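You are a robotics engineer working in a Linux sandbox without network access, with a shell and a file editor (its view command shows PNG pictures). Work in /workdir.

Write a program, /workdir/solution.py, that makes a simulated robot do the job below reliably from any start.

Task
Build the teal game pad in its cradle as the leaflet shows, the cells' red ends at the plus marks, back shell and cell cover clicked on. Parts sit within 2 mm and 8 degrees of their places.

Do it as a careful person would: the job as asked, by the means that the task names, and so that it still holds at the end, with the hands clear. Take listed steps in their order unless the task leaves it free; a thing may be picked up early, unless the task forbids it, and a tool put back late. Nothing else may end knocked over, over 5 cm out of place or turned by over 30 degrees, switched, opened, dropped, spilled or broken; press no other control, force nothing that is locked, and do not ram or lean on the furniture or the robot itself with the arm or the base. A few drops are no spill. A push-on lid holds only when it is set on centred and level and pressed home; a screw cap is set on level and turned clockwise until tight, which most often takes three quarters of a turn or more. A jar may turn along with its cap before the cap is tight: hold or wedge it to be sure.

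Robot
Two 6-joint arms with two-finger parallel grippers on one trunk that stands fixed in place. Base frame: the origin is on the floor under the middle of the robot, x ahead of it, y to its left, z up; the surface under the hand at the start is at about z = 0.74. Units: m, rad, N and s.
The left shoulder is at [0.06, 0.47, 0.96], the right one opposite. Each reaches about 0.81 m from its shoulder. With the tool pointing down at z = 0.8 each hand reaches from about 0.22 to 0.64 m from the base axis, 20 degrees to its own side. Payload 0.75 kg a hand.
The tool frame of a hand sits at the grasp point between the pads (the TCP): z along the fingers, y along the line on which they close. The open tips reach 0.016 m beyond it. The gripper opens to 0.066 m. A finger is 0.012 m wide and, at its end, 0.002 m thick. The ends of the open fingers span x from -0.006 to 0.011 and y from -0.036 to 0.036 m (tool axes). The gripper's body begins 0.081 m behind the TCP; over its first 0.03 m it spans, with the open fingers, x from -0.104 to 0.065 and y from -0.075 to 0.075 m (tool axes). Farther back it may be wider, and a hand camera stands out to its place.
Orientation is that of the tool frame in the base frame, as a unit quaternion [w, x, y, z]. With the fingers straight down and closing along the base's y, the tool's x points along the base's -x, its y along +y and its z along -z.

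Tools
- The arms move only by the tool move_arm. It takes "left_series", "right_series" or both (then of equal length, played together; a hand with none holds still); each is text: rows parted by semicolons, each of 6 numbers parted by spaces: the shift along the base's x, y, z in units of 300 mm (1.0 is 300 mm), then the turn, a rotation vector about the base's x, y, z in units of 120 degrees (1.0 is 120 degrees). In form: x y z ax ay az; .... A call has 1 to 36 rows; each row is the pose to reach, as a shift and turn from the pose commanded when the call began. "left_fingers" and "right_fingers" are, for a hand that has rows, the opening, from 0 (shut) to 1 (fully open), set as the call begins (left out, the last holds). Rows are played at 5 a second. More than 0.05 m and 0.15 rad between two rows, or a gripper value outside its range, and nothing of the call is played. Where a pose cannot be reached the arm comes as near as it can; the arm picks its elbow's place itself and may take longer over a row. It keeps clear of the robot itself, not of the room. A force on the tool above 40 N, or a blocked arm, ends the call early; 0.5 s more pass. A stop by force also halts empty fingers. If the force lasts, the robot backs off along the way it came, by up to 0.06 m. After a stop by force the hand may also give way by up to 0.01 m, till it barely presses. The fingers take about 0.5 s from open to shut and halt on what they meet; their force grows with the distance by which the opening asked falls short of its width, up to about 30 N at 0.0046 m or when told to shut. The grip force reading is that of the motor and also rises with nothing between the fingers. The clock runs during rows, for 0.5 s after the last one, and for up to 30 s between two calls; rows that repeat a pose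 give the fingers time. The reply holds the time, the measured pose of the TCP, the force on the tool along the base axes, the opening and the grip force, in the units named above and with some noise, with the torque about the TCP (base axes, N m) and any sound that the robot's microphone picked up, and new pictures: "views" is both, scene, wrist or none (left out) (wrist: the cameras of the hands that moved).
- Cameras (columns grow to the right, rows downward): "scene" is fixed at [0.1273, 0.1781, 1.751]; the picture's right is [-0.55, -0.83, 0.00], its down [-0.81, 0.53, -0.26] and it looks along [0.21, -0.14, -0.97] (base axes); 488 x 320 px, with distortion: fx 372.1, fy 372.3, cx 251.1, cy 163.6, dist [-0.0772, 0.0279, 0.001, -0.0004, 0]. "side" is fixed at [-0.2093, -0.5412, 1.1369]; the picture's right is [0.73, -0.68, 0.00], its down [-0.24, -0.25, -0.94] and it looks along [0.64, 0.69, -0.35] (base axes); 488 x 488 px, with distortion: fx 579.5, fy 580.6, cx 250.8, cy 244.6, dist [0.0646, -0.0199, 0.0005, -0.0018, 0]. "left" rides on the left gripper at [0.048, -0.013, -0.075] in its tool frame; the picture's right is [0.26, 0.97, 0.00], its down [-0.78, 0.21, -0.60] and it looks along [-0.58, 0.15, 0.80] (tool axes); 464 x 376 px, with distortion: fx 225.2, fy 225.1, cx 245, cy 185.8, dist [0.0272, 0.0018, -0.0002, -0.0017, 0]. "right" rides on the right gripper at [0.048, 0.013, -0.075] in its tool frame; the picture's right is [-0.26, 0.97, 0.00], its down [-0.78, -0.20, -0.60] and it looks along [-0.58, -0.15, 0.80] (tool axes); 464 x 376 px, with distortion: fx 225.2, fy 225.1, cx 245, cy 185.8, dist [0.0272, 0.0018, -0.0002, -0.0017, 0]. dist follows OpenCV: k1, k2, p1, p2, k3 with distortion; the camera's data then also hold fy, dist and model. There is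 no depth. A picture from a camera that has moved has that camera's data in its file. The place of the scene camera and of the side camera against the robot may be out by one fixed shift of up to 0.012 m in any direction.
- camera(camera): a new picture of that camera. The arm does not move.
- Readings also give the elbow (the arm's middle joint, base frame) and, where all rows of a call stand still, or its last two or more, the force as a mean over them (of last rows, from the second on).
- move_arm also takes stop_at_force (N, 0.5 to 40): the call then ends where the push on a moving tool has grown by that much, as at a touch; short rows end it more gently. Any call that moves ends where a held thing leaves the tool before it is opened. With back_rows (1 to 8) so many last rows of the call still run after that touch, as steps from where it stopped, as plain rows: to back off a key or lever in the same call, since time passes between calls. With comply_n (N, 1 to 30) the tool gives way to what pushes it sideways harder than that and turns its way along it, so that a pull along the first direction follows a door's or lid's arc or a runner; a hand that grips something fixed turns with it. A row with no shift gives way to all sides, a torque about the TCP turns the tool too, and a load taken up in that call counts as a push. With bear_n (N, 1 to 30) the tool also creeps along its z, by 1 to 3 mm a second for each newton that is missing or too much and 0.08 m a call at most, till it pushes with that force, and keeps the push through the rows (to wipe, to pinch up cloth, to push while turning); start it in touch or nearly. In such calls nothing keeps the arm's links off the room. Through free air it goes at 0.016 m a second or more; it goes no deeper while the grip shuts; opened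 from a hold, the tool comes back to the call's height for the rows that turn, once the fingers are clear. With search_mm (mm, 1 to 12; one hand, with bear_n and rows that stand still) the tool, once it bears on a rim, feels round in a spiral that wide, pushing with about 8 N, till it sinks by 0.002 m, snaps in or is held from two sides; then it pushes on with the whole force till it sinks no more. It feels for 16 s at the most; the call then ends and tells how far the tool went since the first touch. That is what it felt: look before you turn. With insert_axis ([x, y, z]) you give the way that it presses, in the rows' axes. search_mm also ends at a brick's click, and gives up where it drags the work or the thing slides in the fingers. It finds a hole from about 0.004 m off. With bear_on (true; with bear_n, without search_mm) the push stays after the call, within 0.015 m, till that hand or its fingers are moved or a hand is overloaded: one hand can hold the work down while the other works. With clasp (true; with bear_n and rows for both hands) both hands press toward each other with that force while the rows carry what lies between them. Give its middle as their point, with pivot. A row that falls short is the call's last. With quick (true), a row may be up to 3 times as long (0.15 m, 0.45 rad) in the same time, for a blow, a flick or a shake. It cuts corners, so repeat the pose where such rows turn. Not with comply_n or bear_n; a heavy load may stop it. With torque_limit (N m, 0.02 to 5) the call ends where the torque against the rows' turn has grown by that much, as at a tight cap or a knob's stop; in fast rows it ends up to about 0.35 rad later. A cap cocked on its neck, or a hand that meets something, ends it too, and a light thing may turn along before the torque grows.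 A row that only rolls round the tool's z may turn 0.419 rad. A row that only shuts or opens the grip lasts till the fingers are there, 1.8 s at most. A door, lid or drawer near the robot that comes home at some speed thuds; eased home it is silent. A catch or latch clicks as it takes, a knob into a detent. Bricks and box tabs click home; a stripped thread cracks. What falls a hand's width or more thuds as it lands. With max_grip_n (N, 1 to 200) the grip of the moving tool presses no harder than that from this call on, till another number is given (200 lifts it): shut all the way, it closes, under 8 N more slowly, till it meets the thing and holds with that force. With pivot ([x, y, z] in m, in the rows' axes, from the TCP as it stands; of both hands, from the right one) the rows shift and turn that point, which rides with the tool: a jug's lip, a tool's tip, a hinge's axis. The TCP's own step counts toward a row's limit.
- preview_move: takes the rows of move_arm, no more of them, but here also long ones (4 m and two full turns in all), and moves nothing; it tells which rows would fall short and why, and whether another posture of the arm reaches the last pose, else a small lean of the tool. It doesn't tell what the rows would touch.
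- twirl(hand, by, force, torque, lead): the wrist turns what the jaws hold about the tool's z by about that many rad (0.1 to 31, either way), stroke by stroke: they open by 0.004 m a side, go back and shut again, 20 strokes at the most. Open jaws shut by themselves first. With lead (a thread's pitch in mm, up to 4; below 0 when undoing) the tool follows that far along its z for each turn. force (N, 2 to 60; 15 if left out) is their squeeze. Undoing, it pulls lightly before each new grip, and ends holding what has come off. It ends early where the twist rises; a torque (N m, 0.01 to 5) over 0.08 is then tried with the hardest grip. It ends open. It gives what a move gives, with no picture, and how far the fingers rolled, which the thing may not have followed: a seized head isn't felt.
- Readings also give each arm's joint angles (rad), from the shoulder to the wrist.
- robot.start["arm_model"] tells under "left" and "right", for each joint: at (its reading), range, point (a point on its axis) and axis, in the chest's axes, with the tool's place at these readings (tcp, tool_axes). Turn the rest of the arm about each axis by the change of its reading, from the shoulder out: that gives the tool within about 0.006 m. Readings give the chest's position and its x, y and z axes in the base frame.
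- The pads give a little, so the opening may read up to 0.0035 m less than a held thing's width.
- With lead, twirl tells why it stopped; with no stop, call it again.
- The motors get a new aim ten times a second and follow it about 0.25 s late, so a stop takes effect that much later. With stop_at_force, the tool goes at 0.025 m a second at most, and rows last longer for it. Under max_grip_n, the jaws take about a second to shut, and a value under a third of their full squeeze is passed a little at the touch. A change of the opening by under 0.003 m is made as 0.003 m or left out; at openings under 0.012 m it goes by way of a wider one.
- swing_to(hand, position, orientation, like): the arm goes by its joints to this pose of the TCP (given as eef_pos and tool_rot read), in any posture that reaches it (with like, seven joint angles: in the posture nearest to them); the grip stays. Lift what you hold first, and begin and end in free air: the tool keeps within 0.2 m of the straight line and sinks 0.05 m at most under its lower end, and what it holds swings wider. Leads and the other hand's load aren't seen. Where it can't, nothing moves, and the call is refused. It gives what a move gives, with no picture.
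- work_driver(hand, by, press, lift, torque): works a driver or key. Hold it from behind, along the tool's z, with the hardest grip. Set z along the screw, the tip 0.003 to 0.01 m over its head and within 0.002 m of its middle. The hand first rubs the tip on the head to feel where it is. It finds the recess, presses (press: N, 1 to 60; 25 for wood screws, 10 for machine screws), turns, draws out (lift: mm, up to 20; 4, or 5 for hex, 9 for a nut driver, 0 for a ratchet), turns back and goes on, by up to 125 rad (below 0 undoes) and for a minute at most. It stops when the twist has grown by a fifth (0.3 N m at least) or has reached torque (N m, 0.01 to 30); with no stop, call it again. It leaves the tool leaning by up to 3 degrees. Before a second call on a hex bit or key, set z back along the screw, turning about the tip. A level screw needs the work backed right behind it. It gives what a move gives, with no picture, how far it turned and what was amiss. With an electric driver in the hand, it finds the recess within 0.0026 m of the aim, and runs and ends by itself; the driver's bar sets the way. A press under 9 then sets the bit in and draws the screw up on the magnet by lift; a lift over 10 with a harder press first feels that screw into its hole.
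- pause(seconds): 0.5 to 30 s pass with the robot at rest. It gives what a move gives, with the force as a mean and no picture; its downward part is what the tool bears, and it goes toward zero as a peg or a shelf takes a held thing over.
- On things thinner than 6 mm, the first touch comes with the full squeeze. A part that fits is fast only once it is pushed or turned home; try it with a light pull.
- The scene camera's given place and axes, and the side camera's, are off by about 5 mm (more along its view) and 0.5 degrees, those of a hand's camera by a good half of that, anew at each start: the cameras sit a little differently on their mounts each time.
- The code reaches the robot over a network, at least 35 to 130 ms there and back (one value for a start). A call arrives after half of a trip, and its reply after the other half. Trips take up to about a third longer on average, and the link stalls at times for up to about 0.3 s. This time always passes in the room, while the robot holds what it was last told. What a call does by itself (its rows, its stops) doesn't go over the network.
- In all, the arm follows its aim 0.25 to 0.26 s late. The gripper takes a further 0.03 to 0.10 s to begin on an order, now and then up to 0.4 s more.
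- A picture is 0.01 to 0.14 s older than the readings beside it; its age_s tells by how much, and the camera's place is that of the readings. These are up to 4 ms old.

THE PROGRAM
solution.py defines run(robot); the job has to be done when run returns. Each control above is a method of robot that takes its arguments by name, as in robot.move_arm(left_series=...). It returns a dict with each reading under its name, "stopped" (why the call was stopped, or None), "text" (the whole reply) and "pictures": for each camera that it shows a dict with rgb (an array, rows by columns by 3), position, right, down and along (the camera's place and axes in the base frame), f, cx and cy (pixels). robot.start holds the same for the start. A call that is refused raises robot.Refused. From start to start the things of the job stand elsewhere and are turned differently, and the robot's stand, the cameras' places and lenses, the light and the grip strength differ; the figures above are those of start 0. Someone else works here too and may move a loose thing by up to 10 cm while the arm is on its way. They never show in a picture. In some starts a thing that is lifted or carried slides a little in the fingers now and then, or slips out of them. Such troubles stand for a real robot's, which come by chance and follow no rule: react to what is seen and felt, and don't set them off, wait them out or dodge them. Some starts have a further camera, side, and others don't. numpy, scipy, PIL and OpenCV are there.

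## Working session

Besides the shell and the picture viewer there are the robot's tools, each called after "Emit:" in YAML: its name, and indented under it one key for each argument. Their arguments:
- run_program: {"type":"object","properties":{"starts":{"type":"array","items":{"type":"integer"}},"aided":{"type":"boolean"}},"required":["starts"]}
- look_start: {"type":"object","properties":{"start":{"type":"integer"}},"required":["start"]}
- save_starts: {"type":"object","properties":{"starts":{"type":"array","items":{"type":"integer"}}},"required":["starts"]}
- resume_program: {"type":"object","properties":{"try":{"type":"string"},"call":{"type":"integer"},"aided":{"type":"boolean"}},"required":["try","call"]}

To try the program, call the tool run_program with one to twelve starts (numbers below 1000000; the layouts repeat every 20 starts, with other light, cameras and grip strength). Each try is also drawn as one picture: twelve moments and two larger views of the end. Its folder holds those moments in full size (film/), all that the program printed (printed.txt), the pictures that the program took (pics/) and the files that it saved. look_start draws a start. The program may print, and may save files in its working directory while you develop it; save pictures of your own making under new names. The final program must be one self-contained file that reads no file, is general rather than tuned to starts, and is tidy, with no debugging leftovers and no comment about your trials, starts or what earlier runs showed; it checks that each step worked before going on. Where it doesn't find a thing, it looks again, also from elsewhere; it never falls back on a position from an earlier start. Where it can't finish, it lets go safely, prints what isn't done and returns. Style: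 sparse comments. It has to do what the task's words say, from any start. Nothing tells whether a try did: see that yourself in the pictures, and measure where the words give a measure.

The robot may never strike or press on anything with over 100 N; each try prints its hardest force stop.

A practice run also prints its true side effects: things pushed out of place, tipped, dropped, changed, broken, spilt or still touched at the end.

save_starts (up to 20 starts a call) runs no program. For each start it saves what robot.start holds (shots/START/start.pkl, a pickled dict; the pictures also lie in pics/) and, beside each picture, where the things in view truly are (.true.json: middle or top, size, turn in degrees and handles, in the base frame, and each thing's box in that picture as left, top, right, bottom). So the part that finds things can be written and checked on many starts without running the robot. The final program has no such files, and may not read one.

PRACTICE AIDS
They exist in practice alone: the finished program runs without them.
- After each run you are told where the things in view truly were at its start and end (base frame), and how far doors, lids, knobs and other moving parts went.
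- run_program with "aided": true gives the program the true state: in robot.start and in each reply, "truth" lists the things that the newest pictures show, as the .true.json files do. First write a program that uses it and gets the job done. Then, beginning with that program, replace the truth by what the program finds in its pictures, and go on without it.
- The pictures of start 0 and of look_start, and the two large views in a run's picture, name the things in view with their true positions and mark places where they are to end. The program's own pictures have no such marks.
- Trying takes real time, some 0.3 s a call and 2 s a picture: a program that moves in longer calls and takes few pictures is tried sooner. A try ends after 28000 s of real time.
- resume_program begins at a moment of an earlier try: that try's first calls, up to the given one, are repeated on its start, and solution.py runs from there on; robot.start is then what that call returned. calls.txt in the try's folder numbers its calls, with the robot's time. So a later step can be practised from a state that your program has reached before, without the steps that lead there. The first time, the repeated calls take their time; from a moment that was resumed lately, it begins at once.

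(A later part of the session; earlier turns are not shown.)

```bash
cd /workdir && cat src/e_parts.py && cat dev/rec.py && cat build.sh
```

```text
# ---------------------------------------------------------------- parts

ROUND = 24
KEY_HOLES = {'pink': (-57.5, 0), 'orange': (-43, 14.5), 'purple': (-28.5, 0), 'white': (-43, -14.5)}
OUTLINE, HOLLOW = rect(176, 60, corner=16.5), rect(170.8, 54.8, corner=13.9)


@dataclass
class Grip:
    """Two faces to pinch: the point between them, the line across, and how far the tips should pass the point."""
    centre: tuple
    across: np.ndarray
    width: float
    reach: float
    cost: float = 0.0


@dataclass(eq=False)
class Kind:
    """A kind of part; it looks the same after a 1/turns turn about its z."""
    name: str
    shape: Shape
    turns: int = 1
    grips: tuple = ()
    squeeze: float = 30.0
    down: tuple = (0, 0, -1)
    level: float = TABLE

    @property
    def clarity(self):
        """The least support at which a fit counts; glossy black parts show faint edges."""
        return 0.27 if self.shape.prisms[0].colour == 'black' else 0.37

    @cached_property
    def symmetries(self):
        return np.array([turned(Z, 360 * k / self.turns) for k in range(self.turns)])

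    def tumble(self, T):
        """By how many degrees it is turned over from the way in which it usually lies."""
        return angle(T[2, :3] @ self.symmetries[:, :3, :3], -np.array(self.down)).min()

    @cached_property
    def rests(self):
        """The poses in which it lies steady on a level plane through the origin, the usual one first."""
        centre = self.shape.centroid
        hull = ConvexHull(self.shape.corners - centre)
        tipped = unit(hull.equations[:, None, :3] + 0.08 * np.vstack([np.eye(3), -np.eye(3)]))
        steady = (tipped @ hull.points[hull.vertices].T).max(2).min(1) > -hull.equations[:, 3] - 0.01
        faces, found = sorted(hull.equations[steady], key=lambda face: -face[:3] @ self.down), []
        for *down, depth in faces:
            down = (np.hypot(*down[:2]), 0, down[2]) if self.turns == ROUND else down
            if depth > 1.32 * faces[0][3] and all(angle(S[:3, :3] @ down, -R[2, :3]) > 9 for R in found for S in self.symmetries):
                R = Rotation.align_vectors(-Z, down)[0].as_matrix()
                found.append(pose(-depth * Z - R @ centre, R))
        return found

    @cached_property
    def grasps(self):
        """Tool poses in the part's frame, with their widths and costs."""
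        found = []
        for grip, sign in itertools.product(self.grips, (1, -1)):
            across = sign * grip.across
            fingers = on_fingers(FINGER_SKIN, grip.width + 2.4).reshape(-1, 3)
            for R, back in itertools.product(about(across, np.radians(np.arange(0, 360, 6))), (0, 0.3, 0.6, 0.9)):
                R = np.c_[np.cross(across, R @ -Z), across, R @ -Z]
                G = pose(grip.centre - R @ (TIP - Z * grip.reach * (1 - back)), R)
                tight = [self.shape.inside(carry(G, fingers + Z * room)).any() for room in (0.8, 1.6, 2.4)]
                if not tight[0]:
                    found.append((G, grip.width, grip.cost + 1.5 * back + 2 * back ** 2 + 1.3 * sum(tight)))
        return [np.array(column) for column in zip(*found)]


def front_shell():
    holes = [disc(12.4, *at) for at in KEY_HOLES.values()] + [plus(28.6, 10.3, 43)]
    holes += [rect(11.7, 7.7, x, -10) for x in (-12, 12)]
    wall = np.vstack([[(-57.1, 30)], np.roll(OUTLINE, -7, 0), [(57.1, 30), (57.1, 27.4)],
                      np.roll(HOLLOW, -7, 0)[::-1], [(-57.1, 27.4)]])
    prisms = [Prism(OUTLINE, -2.4, 0, 'teal', holes), Prism(OUTLINE, 0, 1.8, 'teal', [HOLLOW]),
              Prism(wall, 1.8, 10.5, 'teal'), Prism(rect(69.8, 2.6, 0, 28.7), 1.8, 10.5, 'teal'),
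              Prism(rect(6, 6, -43), 0, 11.3, 'teal'), Prism(rect(6, 6, 0, -10), 0, 11.3, 'teal')]
    for side in (-1, 1):
        prisms += [Prism(disc(19, 74.5 * side), 0, 6.6, 'teal', [disc(14.4, 74.5 * side)]),
                   Prism(disc(7.6, 16 * side, 19.5), 0, 12.9, 'teal'), Prism(disc(3.6, 16 * side, 19.5), 12.9, 18.9, 'teal')]
    return Kind('front shell', Shape(*prisms, spacing=1.5))


def round_key(colour):
    shape = Shape(Prism(disc(11.1), 0, 6, colour), Prism(disc(15.1), 6, 7.1, colour), Prism(disc(10.9), 7.1, 14.5, colour))
    return Kind(colour + ' key', shape, ROUND, (Grip((0, 0, 12), Y, 10.9, 3), Grip((0, 0, 2.4), Y, 11.1, 2.4, 1)))


def contact_pad(name, outline, dots, turns, grips):
    prisms = [Prism(disc(4.9, *at), 2.9, 3.9, 'black') for at in dots]
    return Kind(name, Shape(Prism(outline, 0, 3.9, 'pad', [rect(6.6, 6.6)]), *prisms), turns, grips, 10, level=TABLE + 14)


def circuit_board():
    prisms = [Prism(rect(126, 48, corner=3.5), 0, 1.6, 'green', [disc(4.8, x, 19.5) for x in (-16, 16)]),
              Prism(rect(56.2, 37.6, 0, -3.25), 1.6, 3.7, 'holder'),
              Prism(rect(14.4, 14.4, -46.1), 1.6, 2.6, 'black'), Prism(rect(15.6, 17.8, 52.1), 1.6, 4.2, 'steel')]
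    for side in (-1, 1):
        prisms += [Prism(rect(2.4, 37.6, 26.9 * side, -3.25), 1.6, 12.85, 'holder'),
                   Prism(plus(9.5, 2.6, 35.1, 8.8 * side - 3.25), 0.6, 1.6, 'holder')]
        prisms += [Prism(rect(5.9, 2.4, 18 * side, 17.6 * k - 3.25), 3.7, 10.5, 'holder') for k in (-1, 0, 1)]
    grips = [Grip((0, y, 9), X, 56.2, 4, cost) for y, cost in ((-3.25, 0.3), (-11, 1.5), (3, 0), (9, 0.3))]
    grips += [Grip((x, -3.25, 8.5), Y, 37.6, 4, 3) for x in (-22.5, 22.5)]
    return Kind('board', Shape(*prisms, spacing=1.5), 1, grips)


FRONT = front_shell()
CRADLE = Kind('cradle', Shape(Prism(rect(200, 84), -14.5, -10, 'wood'), *[
    Prism(rect(24, 70, x), -10, 2, 'wood') for x in (-80, 80)], spacing=4))
KEYS = {colour: round_key(colour) for colour in KEY_HOLES}
MENU = Kind('menu key', Shape(Prism(rect(10.8, 6.7), 0, 5.2, 'grey'), Prism(rect(14.1, 10.05), 5.2, 6.4, 'grey'),
                              Prism(rect(11.3, 7.35), 6.4, 13.5, 'grey')), 2,
            (Grip((0, 0, 11.2), Y, 7.35, 3), Grip((0, 0, 11.2), X, 11.3, 3), Grip((0, 0, 2), Y, 6.7, 2, 1), Grip((0, 0, 2), X, 10.8, 2, 1)))
CROSS = Kind('cross key', Shape(Prism(plus(27.2, 9), 0, 7.4, 'black'), Prism(disc(34.1), 7.4, 8.6, 'black'),
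                                Prism(disc(25.6), 8.6, 16, 'black'), Prism(rect(5.95, 5.95), 16, 18.8, 'black')), 4,
             [Grip((0, 0, 13.6), spin(Z * a) @ Y, 25.6, 3) for a in np.arange(6) * np.pi / 12] + [Grip((0, 0, 3), Y, 27.2, 3, 1)])
MOTOR = Kind('motor', Shape(Prism(disc(13.6), 0, 17, 'steel'), Prism(disc(3), 17, 18.3, 'steel', drawn='none'),
                            Prism(disc(12.5), 18.3, 23.9, 'brass')), ROUND, (Grip((0, 0, 16), Y, 13.6, 4), Grip((0, 0, 8), Y, 13.6, 4, 1)))
SHOULDER = Kind('shoulder key', Shape(Prism(rect(31.7, 6.9, 0, 3.1), 0, 14.2, 'black'), Prism(rect(21.4, 3.7, 0, -2.2), 1.8, 8.2, 'black'),
                                      Prism(rect(26.6, 1.7, 0, -4.9), 1.8, 8.2, 'black')), 1,
                (*(Grip((0, y, 11), X, 31.7, 3.5, y - 3.3) for y in (3.3, 4.4, 5.5)), Grip((0, 1.5, 9), X, 31.7, 2.5, 3),
                 Grip((0, 3.1, 12.4), Y, 6.9, 2.6, 3.5), Grip((0, 1.5, 7.1), Z, 14.2, 3, 4)))
SQUARE = contact_pad('square pad', rect(42, 42, corner=10.4), [(14.5, 0), (0, 14.5), (-14.5, 0), (0, -14.5)], 4,
                     (Grip((0, 0, 2.2), Y, 42, 2.4),))
NARROW = contact_pad('narrow pad', rect(38, 15.1, corner=4.4), [(12, 0), (-12, 0)], 2,
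                     (Grip((0, 0, 2.2), Y, 15.1, 3), Grip((0, 0, 2.2), X, 38, 3, 1)))
BOARD = circuit_board()
CELL = Kind('cell', Shape(Prism(disc(14.15), -24.3, 15, 'yellow'), Prism(disc(14.15), 15, 24.3, 'red'),
                          Prism(disc(5), 24.3, 25.3, 'steel', drawn='none')), ROUND,
            [Grip((0, 0, z), Y, 14.15, 3, abs(z) / 8) for z in (0, -5, 5)], down=(1, 0, 0))
BACK = Kind('back shell', Shape(Prism(OUTLINE, 0, 21.6, 'teal', [HOLLOW]),
                                Prism(OUTLINE, 21.6, 24, 'teal', [rect(57.6, 43.6)], 'top'), spacing=1.5), 2,
            [Grip((x, 0, 19), Y, 60, 6, abs(x) / 20) for x in (0, -20, 20)] + [Grip((58.4, y, 22), X, 59.2, 5, 3) for y in (0, -8, 8)],
            20, level=TABLE + 1.5)
COVER = Kind('cover', Shape(Prism(rect(56.6, 42.6), 0, 2.2, 'black', drawn='none'),
                            Prism(rect(63, 49, corner=4.6), 2.2, 9.3, 'black'), spacing=1.5), 2,
             [Grip((x, 0, 7), Y, 49, 3, abs(x) / 8) for x in (0, -10, 10)], 20)


@dataclass(eq=False)
class Step:
    """A part's seat in the front shell's frame, how far it slides in, and whether it is loose, tight or snaps.

    It is steered by its base, goes in corner first by the tilt, and may be let go as far above the seat as the slack says.
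    The kinds that it hides are looked over first."""
    kind: Kind
    seat: np.ndarray
    stroke: float
    fit: str = 'loose'
    base: Kind = FRONT
    slack: float = 0.0
    tilt: float = 0.0
    hides: tuple = ()

    def goals(self, shell):
        tilts = [turned(Y, tilt) for tilt in {self.tilt, -self.tilt}]
        return lifted(np.vstack([shell @ self.seat @ self.kind.symmetries @ tilt for tilt in tilts]), self.slack)

    def nearest_seat(self, local):
        return min(self.seat @ self.kind.symmetries, key=lambda seat: np.linalg.norm(difference(seat, local)[3:]))


STEPS = [*(Step(KEYS[colour], pose((*at, -6)), 6, slack=0.7) for colour, at in KEY_HOLES.items()),
         *(Step(MENU, pose((x, -10, -5.2)), 5.2) for x in (-12, 12)), Step(CROSS, pose((43, 0, -7.4)), 7.4),
         *(Step(MOTOR, pose((x, 0, 0)), 6.6, 'tight') for x in (-74.5, 74.5)),
         *(Step(SHOULDER, pose((x, 30.9, 0)), 11.6, slack=2.5, tilt=4) for x in (-46, 46)),
         Step(SQUARE, pose((-43, 0, 8.5)), 4.5, hides=(*KEYS.values(), MENU, CROSS, MOTOR, SHOULDER)),
         Step(SQUARE, pose((43, 0, 8.5)), 3), Step(NARROW, pose((0, -10, 8.5)), 4.5),
         Step(BOARD, pose((0, 0, 12.9)), 6, hides=(SQUARE, NARROW, MOTOR, SHOULDER)),
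         *(Step(CELL, turned(Y, 90, (-0.5, y, 23.7)), 8, 'snap', BOARD) for y in (5.55, -12.05)),
         Step(BACK, pose((0, 0, 10.5)), 3, 'snap', hides=(BOARD, MOTOR)),
         Step(COVER, pose((0, 0, 32.3)), 2.2, 'snap', BACK)]


@dataclass(eq=False)
class Thing:
    kind: Kind
    pose: np.ndarray
    step: Step = None
    local: np.ndarray = None
    sure: bool = True

    @property
    def middle(self):
        return carry(self.pose, self.kind.shape.middle)


import os, pickle, time
_T0 = time.time()
_CALLS = [0]
def trace(*a):
    with open('trace.txt', 'a') as f:
        with np.printoptions(precision=2, suppress=True, linewidth=200):
            print(f'[{_CALLS[0]}]', *[round(float(x), 2) if isinstance(x, (float, np.floating)) else x for x in a], file=f)
def dump(**k):
    with open('log.pkl', 'ab') as f: pickle.dump(dict(call=_CALLS[0], **k), f)
def record(arm, path, free):
    dump(what='follow', side=arm.side, path=np.array(path), free=free, q=arm.q, aim=arm.aim, seen=arm.picture is not None, errors=arm.errors.copy(), force=arm.force)
def slim(r):
    r = {k: v for k, v in r.items() if k not in ('text',)}
    if r.get('pictures'): r['pictures'] = {n: {k: v for k, v in p.items() if k != 'rgb'} for n, p in r['pictures'].items()}
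    return r
class Recorder:
    def __init__(self, robot):
        self.robot, self.start, self.Refused = robot, robot.start, robot.Refused
        dump(what='start', reply=slim(robot.start))
    def __getattr__(self, name):
        def call(**k):
            r = getattr(self.robot, name)(**k); _CALLS[0] += 1
            dump(what='call', name=name, args=k, reply=slim(r))
            extra = {k: v for k, v in r.items() if v and not k.startswith(('left_', 'right_', 'chest', 'clock', 'text', 'pictures', 'truth', 'stops so')) and 'joints allow' not in k}
            if extra: trace(extra)
            return r
        return call
def shown(sighting, thing, why=''):
    dump(what='sight', side=sighting.picture.arm.side, kind=thing.kind.name, camera=sighting.camera, pose=sighting.pose, support=sighting.support, count=sighting.count, why=why, mount=sighting.picture.arm.mount, gap=sighting.picture.gap)

KINDS = {k.name: k for k in [*KEYS.values(), MENU, CROSS, MOTOR, SHOULDER, SQUARE, NARROW, BOARD, CELL, BACK, COVER, FRONT, CRADLE]}
_ARM = ('mount', 'errors', 'encoder_bias', 'drift_doubt', 'opening', 'hold', 'aim', 'astray', 'mat', 'q')
def checkpoint(job):
    state = dict(clock=job.busy.reply['clock'], busy=job.arms.index(job.busy), mat=job.mat, bare=(job.bare * 255).astype(np.uint8), width=job.width, grasp=job.grasp,
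                 things=[(t.kind.name, t.pose, STEPS.index(t.step) if t.step else None, t.local, t.sure) for t in job.things],
                 last={k.name: v for k, v in job.last_seen.items()},
                 arms=[({k: getattr(a, k) for k in _ARM}, job.things.index(a.load) if a.load else None) for a in job.arms])
    os.makedirs('states', exist_ok=True)
    with open(f'states/{_CALLS[0]}.pkl', 'wb') as f: pickle.dump(state, f)
def load_state(job, state):
    job.things = [Thing(KINDS[n], T, None if s is None else STEPS[s], *L) for n, T, s, *L in state['things']]
    job.front, job.mat, job.bare, job.width = job.things[0], state['mat'], state['bare'].astype(np.float32) / 255, state['width']
    job.grasp = state.get('grasp')
    job.busy, job.last_seen = job.arms[state['busy']], {KINDS[k]: v for k, v in state['last'].items()}
    for a, (d, load) in zip(job.arms, state['arms']):
        a.__dict__.update(d); a.load = None if load is None else job.things[load]
def restore(job):
    if job.robot.start['clock'] < 1: return False
    import glob
    s = os.getcwd().split('_start')[-1].split('_')[0]
    for f in sorted(glob.glob(f'../*_start{s}*/states/*.pkl'), reverse=True):
        state = pickle.load(open(f, 'rb'))
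        if abs(state['clock'] - job.robot.start['clock']) < 0.02:
            load_state(job, state); _CALLS[0] = int(os.path.basename(f)[:-4]); trace('restored', f); return True
    raise SystemExit('no state')
def skip_steps():
    n = int(os.getcwd().split('_start')[-1].split('_')[0])
    todo = {1: STEPS[4:], 2: STEPS[14:], 3: STEPS[7:11] + STEPS[14:], 4: STEPS[9:11] + STEPS[14:], 5: STEPS[9:11]}.get(n // 100, STEPS)
    Job.open_steps = lambda self: [step for step in todo if not any(thing.step is step for thing in self.things)]
def told(plan):
    trace('STEP', plan.thing.kind.name, plan.arm.side, plan.cost, 'seat' if plan.seats else 'relay', 'lean', angle(plan.pick[:3, 2], -Z), angle(plan.put[:3, 2], -Z), plan.thing.middle, 'width', plan.width, plan.thing.sure, 'at', carry(plan.grasp, TIP))
#!/bin/bash
cd /workdir; cat src/*.py dev/rec.py "$@" > solution.py; python -c "import ast;ast.parse(open('solution.py').read())"
```

```bash
cd /workdir && sed -n 274,330p src/i_job.py && cat src/g_planning.py
```

```text
        arm.load = None
        arm.go(lifted(arm.tool, 30), 5, free=False, look=True)

    def put_down(self, arm, goal):
        thing = arm.load
        arm.travel(lifted(goal @ inverse(arm.hold), 15), look=True)
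        self.watch_load(arm)
        arm.go(lifted(goal @ inverse(arm.hold), 5), 2.5)
        arm.go(lifted(goal @ inverse(arm.hold), -1), 1.5, rest=2, free=False)
        thing.pose = shifted(goal, (arm.tool @ arm.hold - goal)[:3, 3] * (1, 1, 0))
        self.let_go(arm, self.room(thing, arm.tool, max(self.width, arm.gap)))

    def set_aside(self, arm):
        kind, spots = arm.load.kind, self.free_spots(arm.load)
        rests = np.vstack([rest @ kind.symmetries[:1 if rest[2, 2] > 0.99 else None] for rest in kind.rests])
        goals = np.vstack([turned(Z, yaw, (*spot, TABLE)) @ rests for spot in spots for yaw in range(0, 360, 15)])
        tools = goals @ inverse(arm.hold)
        cost = np.minimum(strain(arm, tools) + strain(arm, lifted(tools, 65)), 99) + 10 * tools[:, 2, 2]
        cost += np.tile([kind.tumble(rest) / 12 for rest in rests], len(goals) // len(rests))
        cost += 200 * (carry_all(tools, HAND_CORNERS)[..., 2].min(1) < TABLE - 2)
        for share in np.array_split(np.arange(len(goals)), len(spots)):
            cost[share] += Relief([thing for thing in self.things if thing is not arm.load], goals[share[0], :3, 3]).clash(kind.shape, goals[share])
        self.put_down(arm, goals[cost.argmin()])

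    def insert(self, arm, step, seat):
        """Steers the load into its seat by eye; where it lands on a rim, it is wiggled under a light push."""
        thing = arm.load
        outward = unit((carry(self.front.pose, seat[:3, 3]) - arm.shoulder) * (1, 1, 0))
        across, (along, far) = np.cross(Z, outward), self.front.pose[:3, :2].T
        on_wall = thing.kind is SHOULDER

        def tool(height, shift=None, turn=0.0):
            if shift is None:
                shift = (1.2 if height > 7.5 else -0.5) * far if on_wall else -0.3 * outward
            return nudged(self.front.pose @ seat, np.r_[Z * height + shift, Z * turn]) @ inverse(arm.hold)

        def look(radius=0.0, why=''):
            if not self.watch_load(arm) and radius:
                raise Setback(f'the {thing.kind.name} slid in the fingers')
            self.watch_base(arm, step.base, radius)
            error = difference(thing.pose, self.front.pose @ seat)
            axes = np.c_[along, far, Z] if on_wall else np.c_[outward, across, Z]  # dev
            trace('  ERR' if not why else ' ' + why, thing.kind.name, np.r_[error[:3] @ axes, error[3:] * 57], arm.force @ axes)  # dev
            return error[2], np.linalg.norm(error[:2]), error[:3] @ far

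        def wiggle(height, count):
            """A shoulder key is drawn against the wall and along it; other parts sway about the seat."""
            phase = np.arange(1, 33) / 32
            swell = np.sin(np.pi * phase) ** 0.6
            if on_wall:
                sways = (np.outer((3 + count) * swell * np.sin(6 * np.pi * phase), along)
                         - np.outer((2.5 + 0.7 * count) * np.minimum(5 * phase, 1), far))
            else:
                sways = (np.outer((-1) ** count * (1 + 0.5 * count) * np.sin(2 * np.pi * phase), outward)
                         + np.outer((4 + count) * swell * np.sin(10 * np.pi * phase), across))
            twist = 0.07 * count if thing.kind is CROSS else min(0.05, 0.7 / thing.kind.shape.radius) * (thing.kind.turns != ROUND)
            turns = twist * (not on_wall) * swell * np.sin(7 * np.pi * phase)


# ---------------------------------------------------------------- planning

MAT = np.array([390.0, 640.0])
TRUNK = 176.0
FALLEN = 35
CHANCE = np.random.default_rng(0)
PICK_STROKE, RELEASE_STROKE = 11.0, 3.5
HAND_CORNERS = np.vstack([BODY[ConvexHull(BODY).vertices], on_fingers(finger_section(TIP[2]), FULL_GAP)[:, 1::2].reshape(-1, 3)])
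VIEW_TURNS = np.array([aimed((0, 0, 0), yaw, lean) @ turned(X, side) for yaw, lean, side in itertools.product(
    range(0, 360, 20), range(-30, 61, 6), range(-24, 25, 12))])


class Relief:
    """The heights of the known things round a spot, a cell to the millimetre."""
    HALF = 230
    MARGINS = ((0, 0.2, 12), (1, 0.5, 2.5), (2, 0.8, 1.2), (3, 1.1, 0.6), (5, 1.4, 0.3))

    def __init__(self, things, spot):
        self.origin = spot[:2] - self.HALF
        self.heights = np.full((2 * self.HALF,) * 2, TABLE, np.float32)
        for thing in things:
            points = carry(thing.pose, thing.kind.shape.skin[0])
            np.maximum.at(self.heights, self.cells(points), points[:, 2].astype(np.float32))
        self.widened = {}

    def cells(self, points):
        at = np.clip(points[..., :2] - self.origin, 0, 2 * self.HALF - 1).astype(int)
        return at[..., 0], at[..., 1]

    def above(self, points, radius):
        """How far the points lie above the highest thing within the radius."""
        if radius not in self.widened:
            form = cv2.MORPH_ELLIPSE if radius < 8 else cv2.MORPH_RECT
            self.widened[radius] = cv2.dilate(self.heights, cv2.getStructuringElement(form, (2 * radius + 1,) * 2))
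        return points[..., 2] - self.widened[radius][self.cells(points)]

    def footing(self, shape, T):
        """How far the shape must be lifted from T to lie on what is there."""
        return max(0.0, -np.percentile(self.above(carry(T, shape.skin[0][:400]), 0), 12))

    def clash(self, shape, poses):
        """A cost for each pose in which the shape would come down on something."""
        points = carry_all(poses, shape.skin[0][:400]) * (1, 1, 0) + Z * TABLE
        return 30 * (self.above(points, 3) < -1).any(1)

    def crowding(self, tools, widths, stroke):
        """A cost for each tool pose that grows as the hand comes near things."""
        cost = np.zeros(len(tools))
        for width in np.unique(widths):
            same = widths == width
            hand = np.vstack([on_fingers(FINGER_SKIN, min(gap, FULL_GAP)).reshape(-1, 3) for gap in (width, width + stroke)])
            points = carry_all(tools[same], hand)
            for radius, margin, price in self.MARGINS:
                cost[same] += price * np.clip(margin - self.above(points, radius).min(1), 0, 3 if radius == 0 else 1)
        room = self.above(carry_all(tools, BODY), 16).min(1)
        return cost + np.where(room < 6, np.inf, 6 * np.exp(-np.maximum(room, 0) / 10))

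    def stroke(self, tool, width):
        """How far the fingers have room to open."""
        return min((11, 9, 7, 5.5, 4), key=lambda stroke: self.crowding(tool[None], np.array([width]), stroke)[0] + 25 / stroke)


def strain(arm, tools):
    """A cost for each tool pose that grows toward the limits of the arm, the trunk and the leaflets behind the mat."""
    q = arm.joints_for(tools)
    spare = np.minimum(q - LOWEST, HIGHEST - q)
    cost = (np.array([2, 2.5, 4, 2, 3, 4]) * np.exp(-np.maximum(spare, -0.03) / (0.1, 0.06, 0.12, 0.2, 0.12, 0.12))).sum(-1)
    x, y, z = np.moveaxis(carry_all(tools, HAND_CORNERS), -1, 0)
    behind = x - (arm.mat[0] + MAT[0] / 2) - 0.5 * (z - TABLE) + 30 * (abs(y - arm.mat[1]) > MAT[1] / 2 + 90)
    cost += np.clip(behind.max(1) / 15 + 1, 0, 2.5) ** 2
    barred = (x < TRUNK) | (np.hypot(x - arm.shoulder[0], y - arm.shoulder[1]) < 165)
    barred |= (abs(y - arm.mat[1]) > MAT[1] / 2 + 40) & (z < TABLE + 45) & (HAND_CORNERS[:, 2] < 0)
    return np.where((spare < (0.05, -0.03, 0.01, 0.1, 0.05, 0.1)).any(-1) | barred.any(1), np.inf, cost)


def grasp_costs(arm, kind, poses, relief, stroke):
    """The cost of each grasp of the part in each of the poses, and the tool's poses for them."""
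    grasps, widths, _ = kind.grasps
    tools = poses[:, None] @ grasps
    cost = np.full(tools.shape[:2], np.inf)
    lean = np.degrees(np.arccos(np.clip(-tools[..., 2, 2], -1, 1)))
    k = np.nonzero((lean < 56) & (abs(tools[..., 2, 1]) < 0.6))
    if len(k[0]):
        sight = np.degrees(np.arccos(-tools[k][:, 2, :3] @ unit(TIP - arm.mount[:3, 3])))
        tilt = np.degrees(np.arcsin(tools[k][:, 2, 1]))
        cost[k] = (lean[k] / 28) ** 2 + (np.maximum(sight - 22, 0) / 26) ** 2 + (tilt / 15) ** 2
        cost[k] += np.maximum(strain(arm, tools[k]), strain(arm, lifted(tools[k], 65)))
    k = np.nonzero(cost < 25)
    if len(k[0]):
        cost[k] += relief.crowding(tools[k], widths[k[1]], stroke)
    return np.where(cost < 25, cost, np.inf), tools


def cheapest(cost, tools):
    """For each arm and grasp the least cost over the poses, and the tool's pose for it."""
    arms, grasps = np.indices(cost[:, 0].shape)
    best = arms, cost.argmin(1), grasps
    return cost[best], tools[best]


@dataclass
class Transfer:
    """One grasp that takes a thing from where it lies to its seat or to a spot on the mat."""
    cost: float
    arm: Arm
    thing: Thing
    number: int
    pick: np.ndarray
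    put: np.ndarray
    seats: bool

    def __post_init__(self):
        self.grasp, self.width, _ = (column[self.number] for column in self.thing.kind.grasps)


def leaning_on(rest, shape, tilts):
    """The rest, tilted by each of the angles about either level axis and set on the plane, with a cost for each."""
    poses = [(turned(axis, tilt) @ rest, (tilt / 9) ** 2) for tilt in tilts for axis in (X, Y)[:1 + bool(tilt)]]
    return [lifted(T, -carry(T, shape.corners)[:, 2].min()) for T, _ in poses], np.array([cost for _, cost in poses])


def plan_transfer(arms, things, thing, goals, spots, detour, whim=0.0):
    """The best first leg toward one of the goals: straight there, or to a free spot from which the thing is taken anew.

    A thing that has fallen over is stood up in one or more legs, and may be let go with a tilt."""
    kind, others = thing.kind, [other for other in things if other is not thing]

    def costs(poses, relief, stroke):
        return [np.array(column) for column in zip(*(grasp_costs(arm, kind, poses, relief, stroke) for arm in arms))]

    here, own = Relief(others, thing.middle), kind.grasps[2] + whim * CHANCE.random(len(kind.grasps[2]))
    for stroke in (PICK_STROKE, PICK_STROKE / 2):
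        first, picks = cheapest(*costs(thing.pose @ kind.symmetries, here, stroke))
        if (own + first).min() < 12:
            break
    last, puts = cheapest(*costs(goals, Relief(others, goals[0, :3, 3]), RELEASE_STROKE))
    onward, seats = own + 1.5 * last, np.ones(last.shape, bool)
    fallen = kind.tumble(thing.pose) > FALLEN
    yaws = np.array([turned(Z, yaw) for yaw in range(0, 360, 30 if fallen else 15)])
    rests = sorted((rest for rest in kind.rests if kind.tumble(rest) < 135), key=kind.tumble) if fallen else kind.rests[:1]
    for rest in rests if np.isfinite(first).any() else ():
        if (first + onward).min() <= max(onward.min() + (own + first).min() + detour, 45 * (rest is not kind.rests[0])) < np.inf:
            break
        tilted, wobble = leaning_on(rest, kind.shape, (0, -10, 10, -20, 20) if fallen else (0,))
        for spot, before in itertools.product(spots[:3 if fallen else 5], [onward]):
            poses = np.vstack([pose((*spot, TABLE)) @ yaws @ T for T in tilted])
            there = Relief(others, poses[0, :3, 3])
            cost, tools = costs(poses, there, PICK_STROKE)
            cost += there.clash(kind.shape, poses)[:, None]
            later = (cost[:, :len(yaws)] + before[:, None]).min((0, 2))
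            total, tools = cheapest(detour + 0.5 * own + 0.6 * cost + np.add.outer(wobble, later).reshape(-1, 1), tools)
            better = total < onward
            onward, puts[better], seats[better] = np.minimum(total, onward), tools[better], False
    best = np.unravel_index((first + onward).argmin(), first.shape)
    return Transfer((first + onward)[best], arms[best[0]], thing, best[1], picks[best], puts[best], seats[best])


def viewpoint(arm, target, distance, ray, yaw=None):
    """A pose from which the hand's camera sees the target, about along the ray: (cost, pose)."""
    tools = VIEW_TURNS.copy()
    rays = tools[:, :3, :3] @ unit([-0.4, -0.1 * arm.sign, 0.92])
    tools[:, :3, 3] = target - distance * rays - tools[:, :3, :3] @ arm.mount[:3, 3]
    low = np.maximum(SAFE_HEIGHT - carry_all(tools, HAND_CORNERS)[..., 2].min(1), 0)
    tools[:, :3, 3] -= rays * (low / np.maximum(-rays[:, 2], 0.3))[:, None]
    cost = strain(arm, tools) + (angle(rays, ray) / 16) ** 2 + low / 60
    if yaw is None:
        cost += 0.3 * abs(arm.joints_for(tools) - arm.q).max(1)
    else:
        cost += (angle(tools[:, :3, 1], aimed(target, yaw)[:3, 1]) / 25) ** 2
    return cost.min(), tools[cost.argmin()]
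```

```bash
cd /workdir && cat src/b_arm.py
```

```text
# ---------------------------------------------------------------- arms

UPPER_ARM, ELBOW_BEND, FOREARM, HAND = np.hypot(300, 60), np.arctan2(60, 300), 300.0, 199.8
LOWEST = np.array([-3.0, -1.5, 0.42, -2.9, 0.2, -3.05])
HIGHEST = np.array([3.0, 1.21, 2.9, 2.9, 2.15, 3.05])
STIFFNESS = np.array([165, 280, 450, 50, 160, 15]) * 1000.0
FULL_GAP = 66.0
SAFE_HEIGHT = 803.0
DRIFT_STEP = np.repeat([3, 0.015], 3)
DOWN = np.diag([-1.0, 1.0, -1.0])


class Setback(Exception):
    """Something went otherwise than planned; the step is tried anew."""


def about(axis, angles):
    return Rotation.from_rotvec(np.multiply.outer(np.ravel(angles), axis)).as_matrix().reshape(np.shape(angles) + (3, 3))


def aimed(at, yaw=0.0, lean=0.0):
    """A tool pose with the fingers down, leaning away from the camera's side, turned about the vertical."""
    return pose(at, spin(Z * np.radians(yaw)) @ spin(-Y * np.radians(lean)) @ DOWN)


class Arm:
    """One arm: its kinematics with their calibration, and moves that allow for sag and friction."""

    def __init__(self, robot, side):
        self.robot, self.side = robot, side
        self.sign = -1 if side == 'left' else 1
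        self.shoulder = np.array([60.0, -470.0 * self.sign, 960.0])
        along = unit([-0.577, -0.1528 * self.sign, 0.8024])
        right = unit(np.cross(along, Z))
        self.nominal_mount = pose((48.2, 12.7 * self.sign, -74.7), np.c_[right, np.cross(along, right), along])
        self.mount = self.nominal_mount.copy()
        self.errors = np.zeros(6)
        self.encoder_bias = np.zeros(6)
        self.drift_doubt = 1.0
        self.home = aimed((270, -330 * self.sign, 960))
        self.mat = np.array([500.0, 0.0])
        self.opening = FULL_GAP
        self.load = self.hold = None
        self.snaps = 0
        self.note(robot.start)
        self.lose_aim()

    def forward(self, q):
        q = np.moveaxis(np.asarray(q, float), -1, 0)
        base = about(Z, self.sign * q[0])
        forearm = base @ about(Y, q[1] + q[2])
        R = forearm @ about(Z, self.sign * q[3]) @ about(Y, q[4]) @ about(Z, self.sign * q[5])
        T = np.zeros(R.shape[:-2] + (4, 4))
        T[..., :3, :3], T[..., 3, 3] = R, 1
        T[..., :3, 3] = self.shoulder + base @ about(Y, q[1]) @ (60, 0, 300) + FOREARM * forearm[..., 2] + HAND * R[..., 2]
        return T

    def backward(self, T):
        wrist = T[..., :3, 3] - HAND * T[..., :3, 2] - self.shoulder
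        yaw = np.arctan2(wrist[..., 1], wrist[..., 0])
        cosine = ((wrist ** 2).sum(-1) - UPPER_ARM ** 2 - FOREARM ** 2) / (2 * UPPER_ARM * FOREARM)
        elbow = np.arccos(np.clip(cosine, -1, 1))
        upper = (np.arctan2(np.hypot(wrist[..., 0], wrist[..., 1]), wrist[..., 2])
                 - np.arctan2(FOREARM * np.sin(elbow), UPPER_ARM + FOREARM * np.cos(elbow)))
        M = np.swapaxes(about(Z, yaw) @ about(Y, upper + elbow), -1, -2) @ T[..., :3, :3]
        return np.stack([self.sign * yaw, upper - ELBOW_BEND, elbow + ELBOW_BEND,
                         self.sign * np.arctan2(M[..., 1, 2], M[..., 0, 2]), np.arccos(np.clip(M[..., 2, 2], -1, 1)),
                         self.sign * np.arctan2(M[..., 2, 1], -M[..., 2, 0])], -1)

    def tool_at(self, q):
        return self.forward(q + self.errors)

    def joints_for(self, T):
        return self.backward(T) - self.errors

    @property
    def tool(self):
        return self.tool_at(self.q)

    @staticmethod
    def play(q):
        """How far the joints sag behind their aim, and the half width of their friction bands."""
        forearm = np.sin(q[1] + q[2])
        lever = 0.6 * np.sin(q[1] + ELBOW_BEND) + 0.3 * forearm
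        return (np.array([0, 7.2 + 26.7 * lever, 10.4 * forearm - 3.7, 0, 1, 0]) / 1000,
                np.array([2.5, 10 + 14.5 * lever, 5.8, 2.5, 2.9, 2.5]) / 1000)

    def note(self, reply):
        self.reply = reply
        self.snaps += 'snap' in str(reply.get('heard'))
        self.gap = 1000 * reply[self.side + '_finger_gap']
        self.force = np.array(reply[self.side + '_force'])
        encoders = np.delete(reply[self.side + '_joint angles'], 2)
        shot = (reply.get('pictures') or {}).get(self.side)
        self.picture = Picture(shot) if shot else None
        if shot:
            self.q = self.backward(self.picture.read @ inverse(self.nominal_mount))
            self.encoder_bias += 0.3 * (self.q - encoders - self.encoder_bias)
            self.picture.q, self.picture.gap, self.picture.arm = self.q, self.gap, self
            self.picture.pose = self.tool @ self.mount
            mask_fingers(self.picture, self.mount, self.gap)
        else:
            self.q = encoders + self.encoder_bias
        return self.picture

    def swing(self, q):
        """Goes by the joints; this also makes the commanded pose known."""
        T = self.forward(q)
        turn = Rotation.from_matrix(T[:3, :3]).as_quat(scalar_first=True)
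        self.note(self.robot.swing_to(hand=self.side, position=list(T[:3, 3] / 1000), orientation=list(turn),
                                      like=list(np.insert(q, 2, 0))))
        self.aim, self.astray, self.drift_doubt = np.array(q), False, 1.0

    def lose_aim(self):
        self.aim, self.astray = self.q - self.play(self.q)[0], True

    def bounded(self, q):
        """Keeps the shoulder off its stop; the tool tilts a little so that its tips stay in place."""
        if q[1] > HIGHEST[1]:
            tip, q, others = carry(self.forward(q), TIP), np.r_[q[0], HIGHEST[1], q[2:]], [0, 2, 4]
            for _ in range(3):
                q[others] += np.clip(np.linalg.solve(self.jacobian(q, TIP)[:3, others], tip - carry(self.forward(q), TIP)), -0.1, 0.1)
        return q

    def leads(self, path):
        """The aims that bring the joints along the path."""
        sag, band = self.play(self.q)
        lead, before, aims = np.clip(self.aim + sag - self.q, -band, band), self.q, []
        for q in path:
            sag, band = self.play(q)
            lead = np.clip(lead + 10 * (q - before), -band, band)
            aims.append(q - sag + lead)
            before = q
        return aims

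    def play_rows(self, aims, opening=None, look=False, **options):
        """Plays joint aims as rows, with more rows between those that lie too far apart."""
        rows, before = [], self.aim
        for aim in map(self.bounded, aims):
            for n in itertools.count(1):
                steps = before + np.outer(np.arange(n + 1) / n, aim - before)
                poses = self.forward(steps)
                if all((np.linalg.norm(difference(B, A).reshape(2, 3), axis=1) < (48, 0.147)).all()
                       for A, B in zip(poses, poses[1:])):
                    break
            rows += zip(steps[1:], poses[1:])
            before = aim
        if opening is not None:
            self.opening = float(np.clip(opening, 0, FULL_GAP))
            options[self.side + '_fingers'] = self.opening / FULL_GAP
        while rows:
            batch, rows = rows[:36], rows[36:]
            start = self.forward(self.aim)
            scale = np.repeat([300, np.radians(120)], 3)
            options[self.side + '_series'] = ';'.join(
                ' '.join(f'{x:.7f}' for x in difference(T, start) / scale) for _, T in batch)
            self.note(self.robot.move_arm(views='wrist' if look and not rows else 'none', **options))
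            self.aim = batch[-1][0]
            if self.reply['stopped'] or any('out of reach' in key for key in self.reply):
                trace('stopped', self.reply['stopped'], [v for k, v in self.reply.items() if 'of reach' in k])  # dev
                self.lose_aim()
                raise Setback(f"the {self.side} arm stopped: {self.reply['stopped'] or 'out of reach'}")

    def follow(self, path, rest=1, free=True, **options):
        """Moves along a path of joint angles; in free air it learns from where the arm ends up."""
        path = [self.bounded(q) for q in path]
        aims, before = self.leads(path), self.tool
        self.play_rows(aims + aims[-1:] * rest, **options)
        record(self, path, free)  # dev
        self.drift_doubt += 0.03 + (0.03 * np.linalg.norm(difference(self.tool, before) * np.repeat([1, 200], 3))) ** 2
        if free:
            gain = min(self.drift_doubt / (self.drift_doubt + 0.25), 0.8)
            change = np.clip(gain * difference(self.forward(self.q), self.forward(path[-1])), -DRIFT_STEP, DRIFT_STEP)
            self.drift_doubt = 0.25 * gain
            self.aim = self.aim + np.linalg.solve(self.jacobian(self.aim), change)

    def stay(self, rows=1, **options):
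        self.play_rows([self.aim] * rows, **options)

    def relax(self):
        """Takes the push off without moving: the aim goes into the joints' friction bands."""
        sag, band = self.play(self.q)
        self.play_rows([self.q - sag + np.clip(self.aim + sag - self.q, -0.3 * band, 0.3 * band)] * 2)

    def jacobian(self, q, point=(0, 0, 0)):
        here = self.forward(q) @ pose(point)
        return np.array([difference(T @ pose(point), here) for T in self.forward(q + 1e-5 * np.eye(6))]).T * 1e5

    def push(self, newtons, **options):
        """Presses straight down with the fingertips, harder and harder, till something snaps."""
        rest, snaps, start = self.aim, self.snaps, self.tool @ pose(TIP)
        by_force = self.jacobian(self.q, TIP)[:3].T / STIFFNESS[:, None]
        outward, correction = unit((start[:3, 3] - self.shoulder) * (1, 1, 0)), 0.0
        for force in np.arange(7, newtons + 1, 4):
            aim = rest + by_force @ (correction * outward - force * Z)
            self.play_rows([*np.linspace(self.aim, aim, 5)[1:], aim, aim])
            trace('   push', force, correction, difference(self.tool @ pose(TIP), start)[:3] @ np.c_[outward, np.cross(Z, outward), Z], self.force @ np.c_[outward, np.cross(Z, outward), Z])  # dev
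            correction += 0.3 * np.sign(self.force @ outward) * max(abs(self.force @ outward) - 4, 0)
            if self.snaps > snaps:
                break
        self.play_rows(np.linspace(self.aim, rest, 4)[1:], **options)

    def line(self, T, step=12.0, start=None):
        """Joints along a straight way to T."""
        start = self.tool if start is None else start
        way = difference(T, start)
        n = int(max(np.linalg.norm(way[:3]) / step, np.linalg.norm(way[3:]) / 0.1)) + 1
        return list(self.joints_for(np.array([nudged(start, way * (k + 1) / n) for k in range(n)])))

    def arc(self, q, start):
        """Joints along the way to q in joint space."""
        way = difference(self.tool_at(q), self.tool_at(start))
        n = int(max(np.linalg.norm(way[:3]) / 36, abs(q - start).max() / 0.125, np.linalg.norm(way[3:]) / 0.125)) + 1
        return [start + (q - start) * (k + 1) / n for k in range(n)]

    def go(self, T, step=6.0, **options):
        self.follow(self.line(T, step), **options)

    def headroom(self, T):
        """How far the hand and its load would be above the safe height."""
        points = [BODY, on_fingers(finger_section(TIP[2]), FULL_GAP).reshape(-1, 3)]
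        if self.load:
            points.append(carry(self.hold, self.load.kind.shape.corners))
        return carry(T, np.vstack(points))[:, 2].min() - SAFE_HEIGHT

    def travel(self, T, **options):
        """Up, across and down to T."""
        if self.astray:
            self.astray = False
            with contextlib.suppress(Setback):
                self.travel(self.home)
            self.astray = True
            self.swing(self.joints_for(self.home))
        up, over = (lifted(U, max(0, -self.headroom(U))) for U in (self.tool, T))
        path = self.line(up, 15)
        for q in self.arc(self.joints_for(over), path[-1]):
            U = self.tool_at(q)
            q[1] += min(0, self.headroom(U)) / np.linalg.norm(U[:2, 3] - self.shoulder[:2])
            path.append(q)
        self.follow(path + self.line(T, 12, over), **options)

    def holds(self, width):
        return width - 4.5 < self.gap < width + 1.5
```

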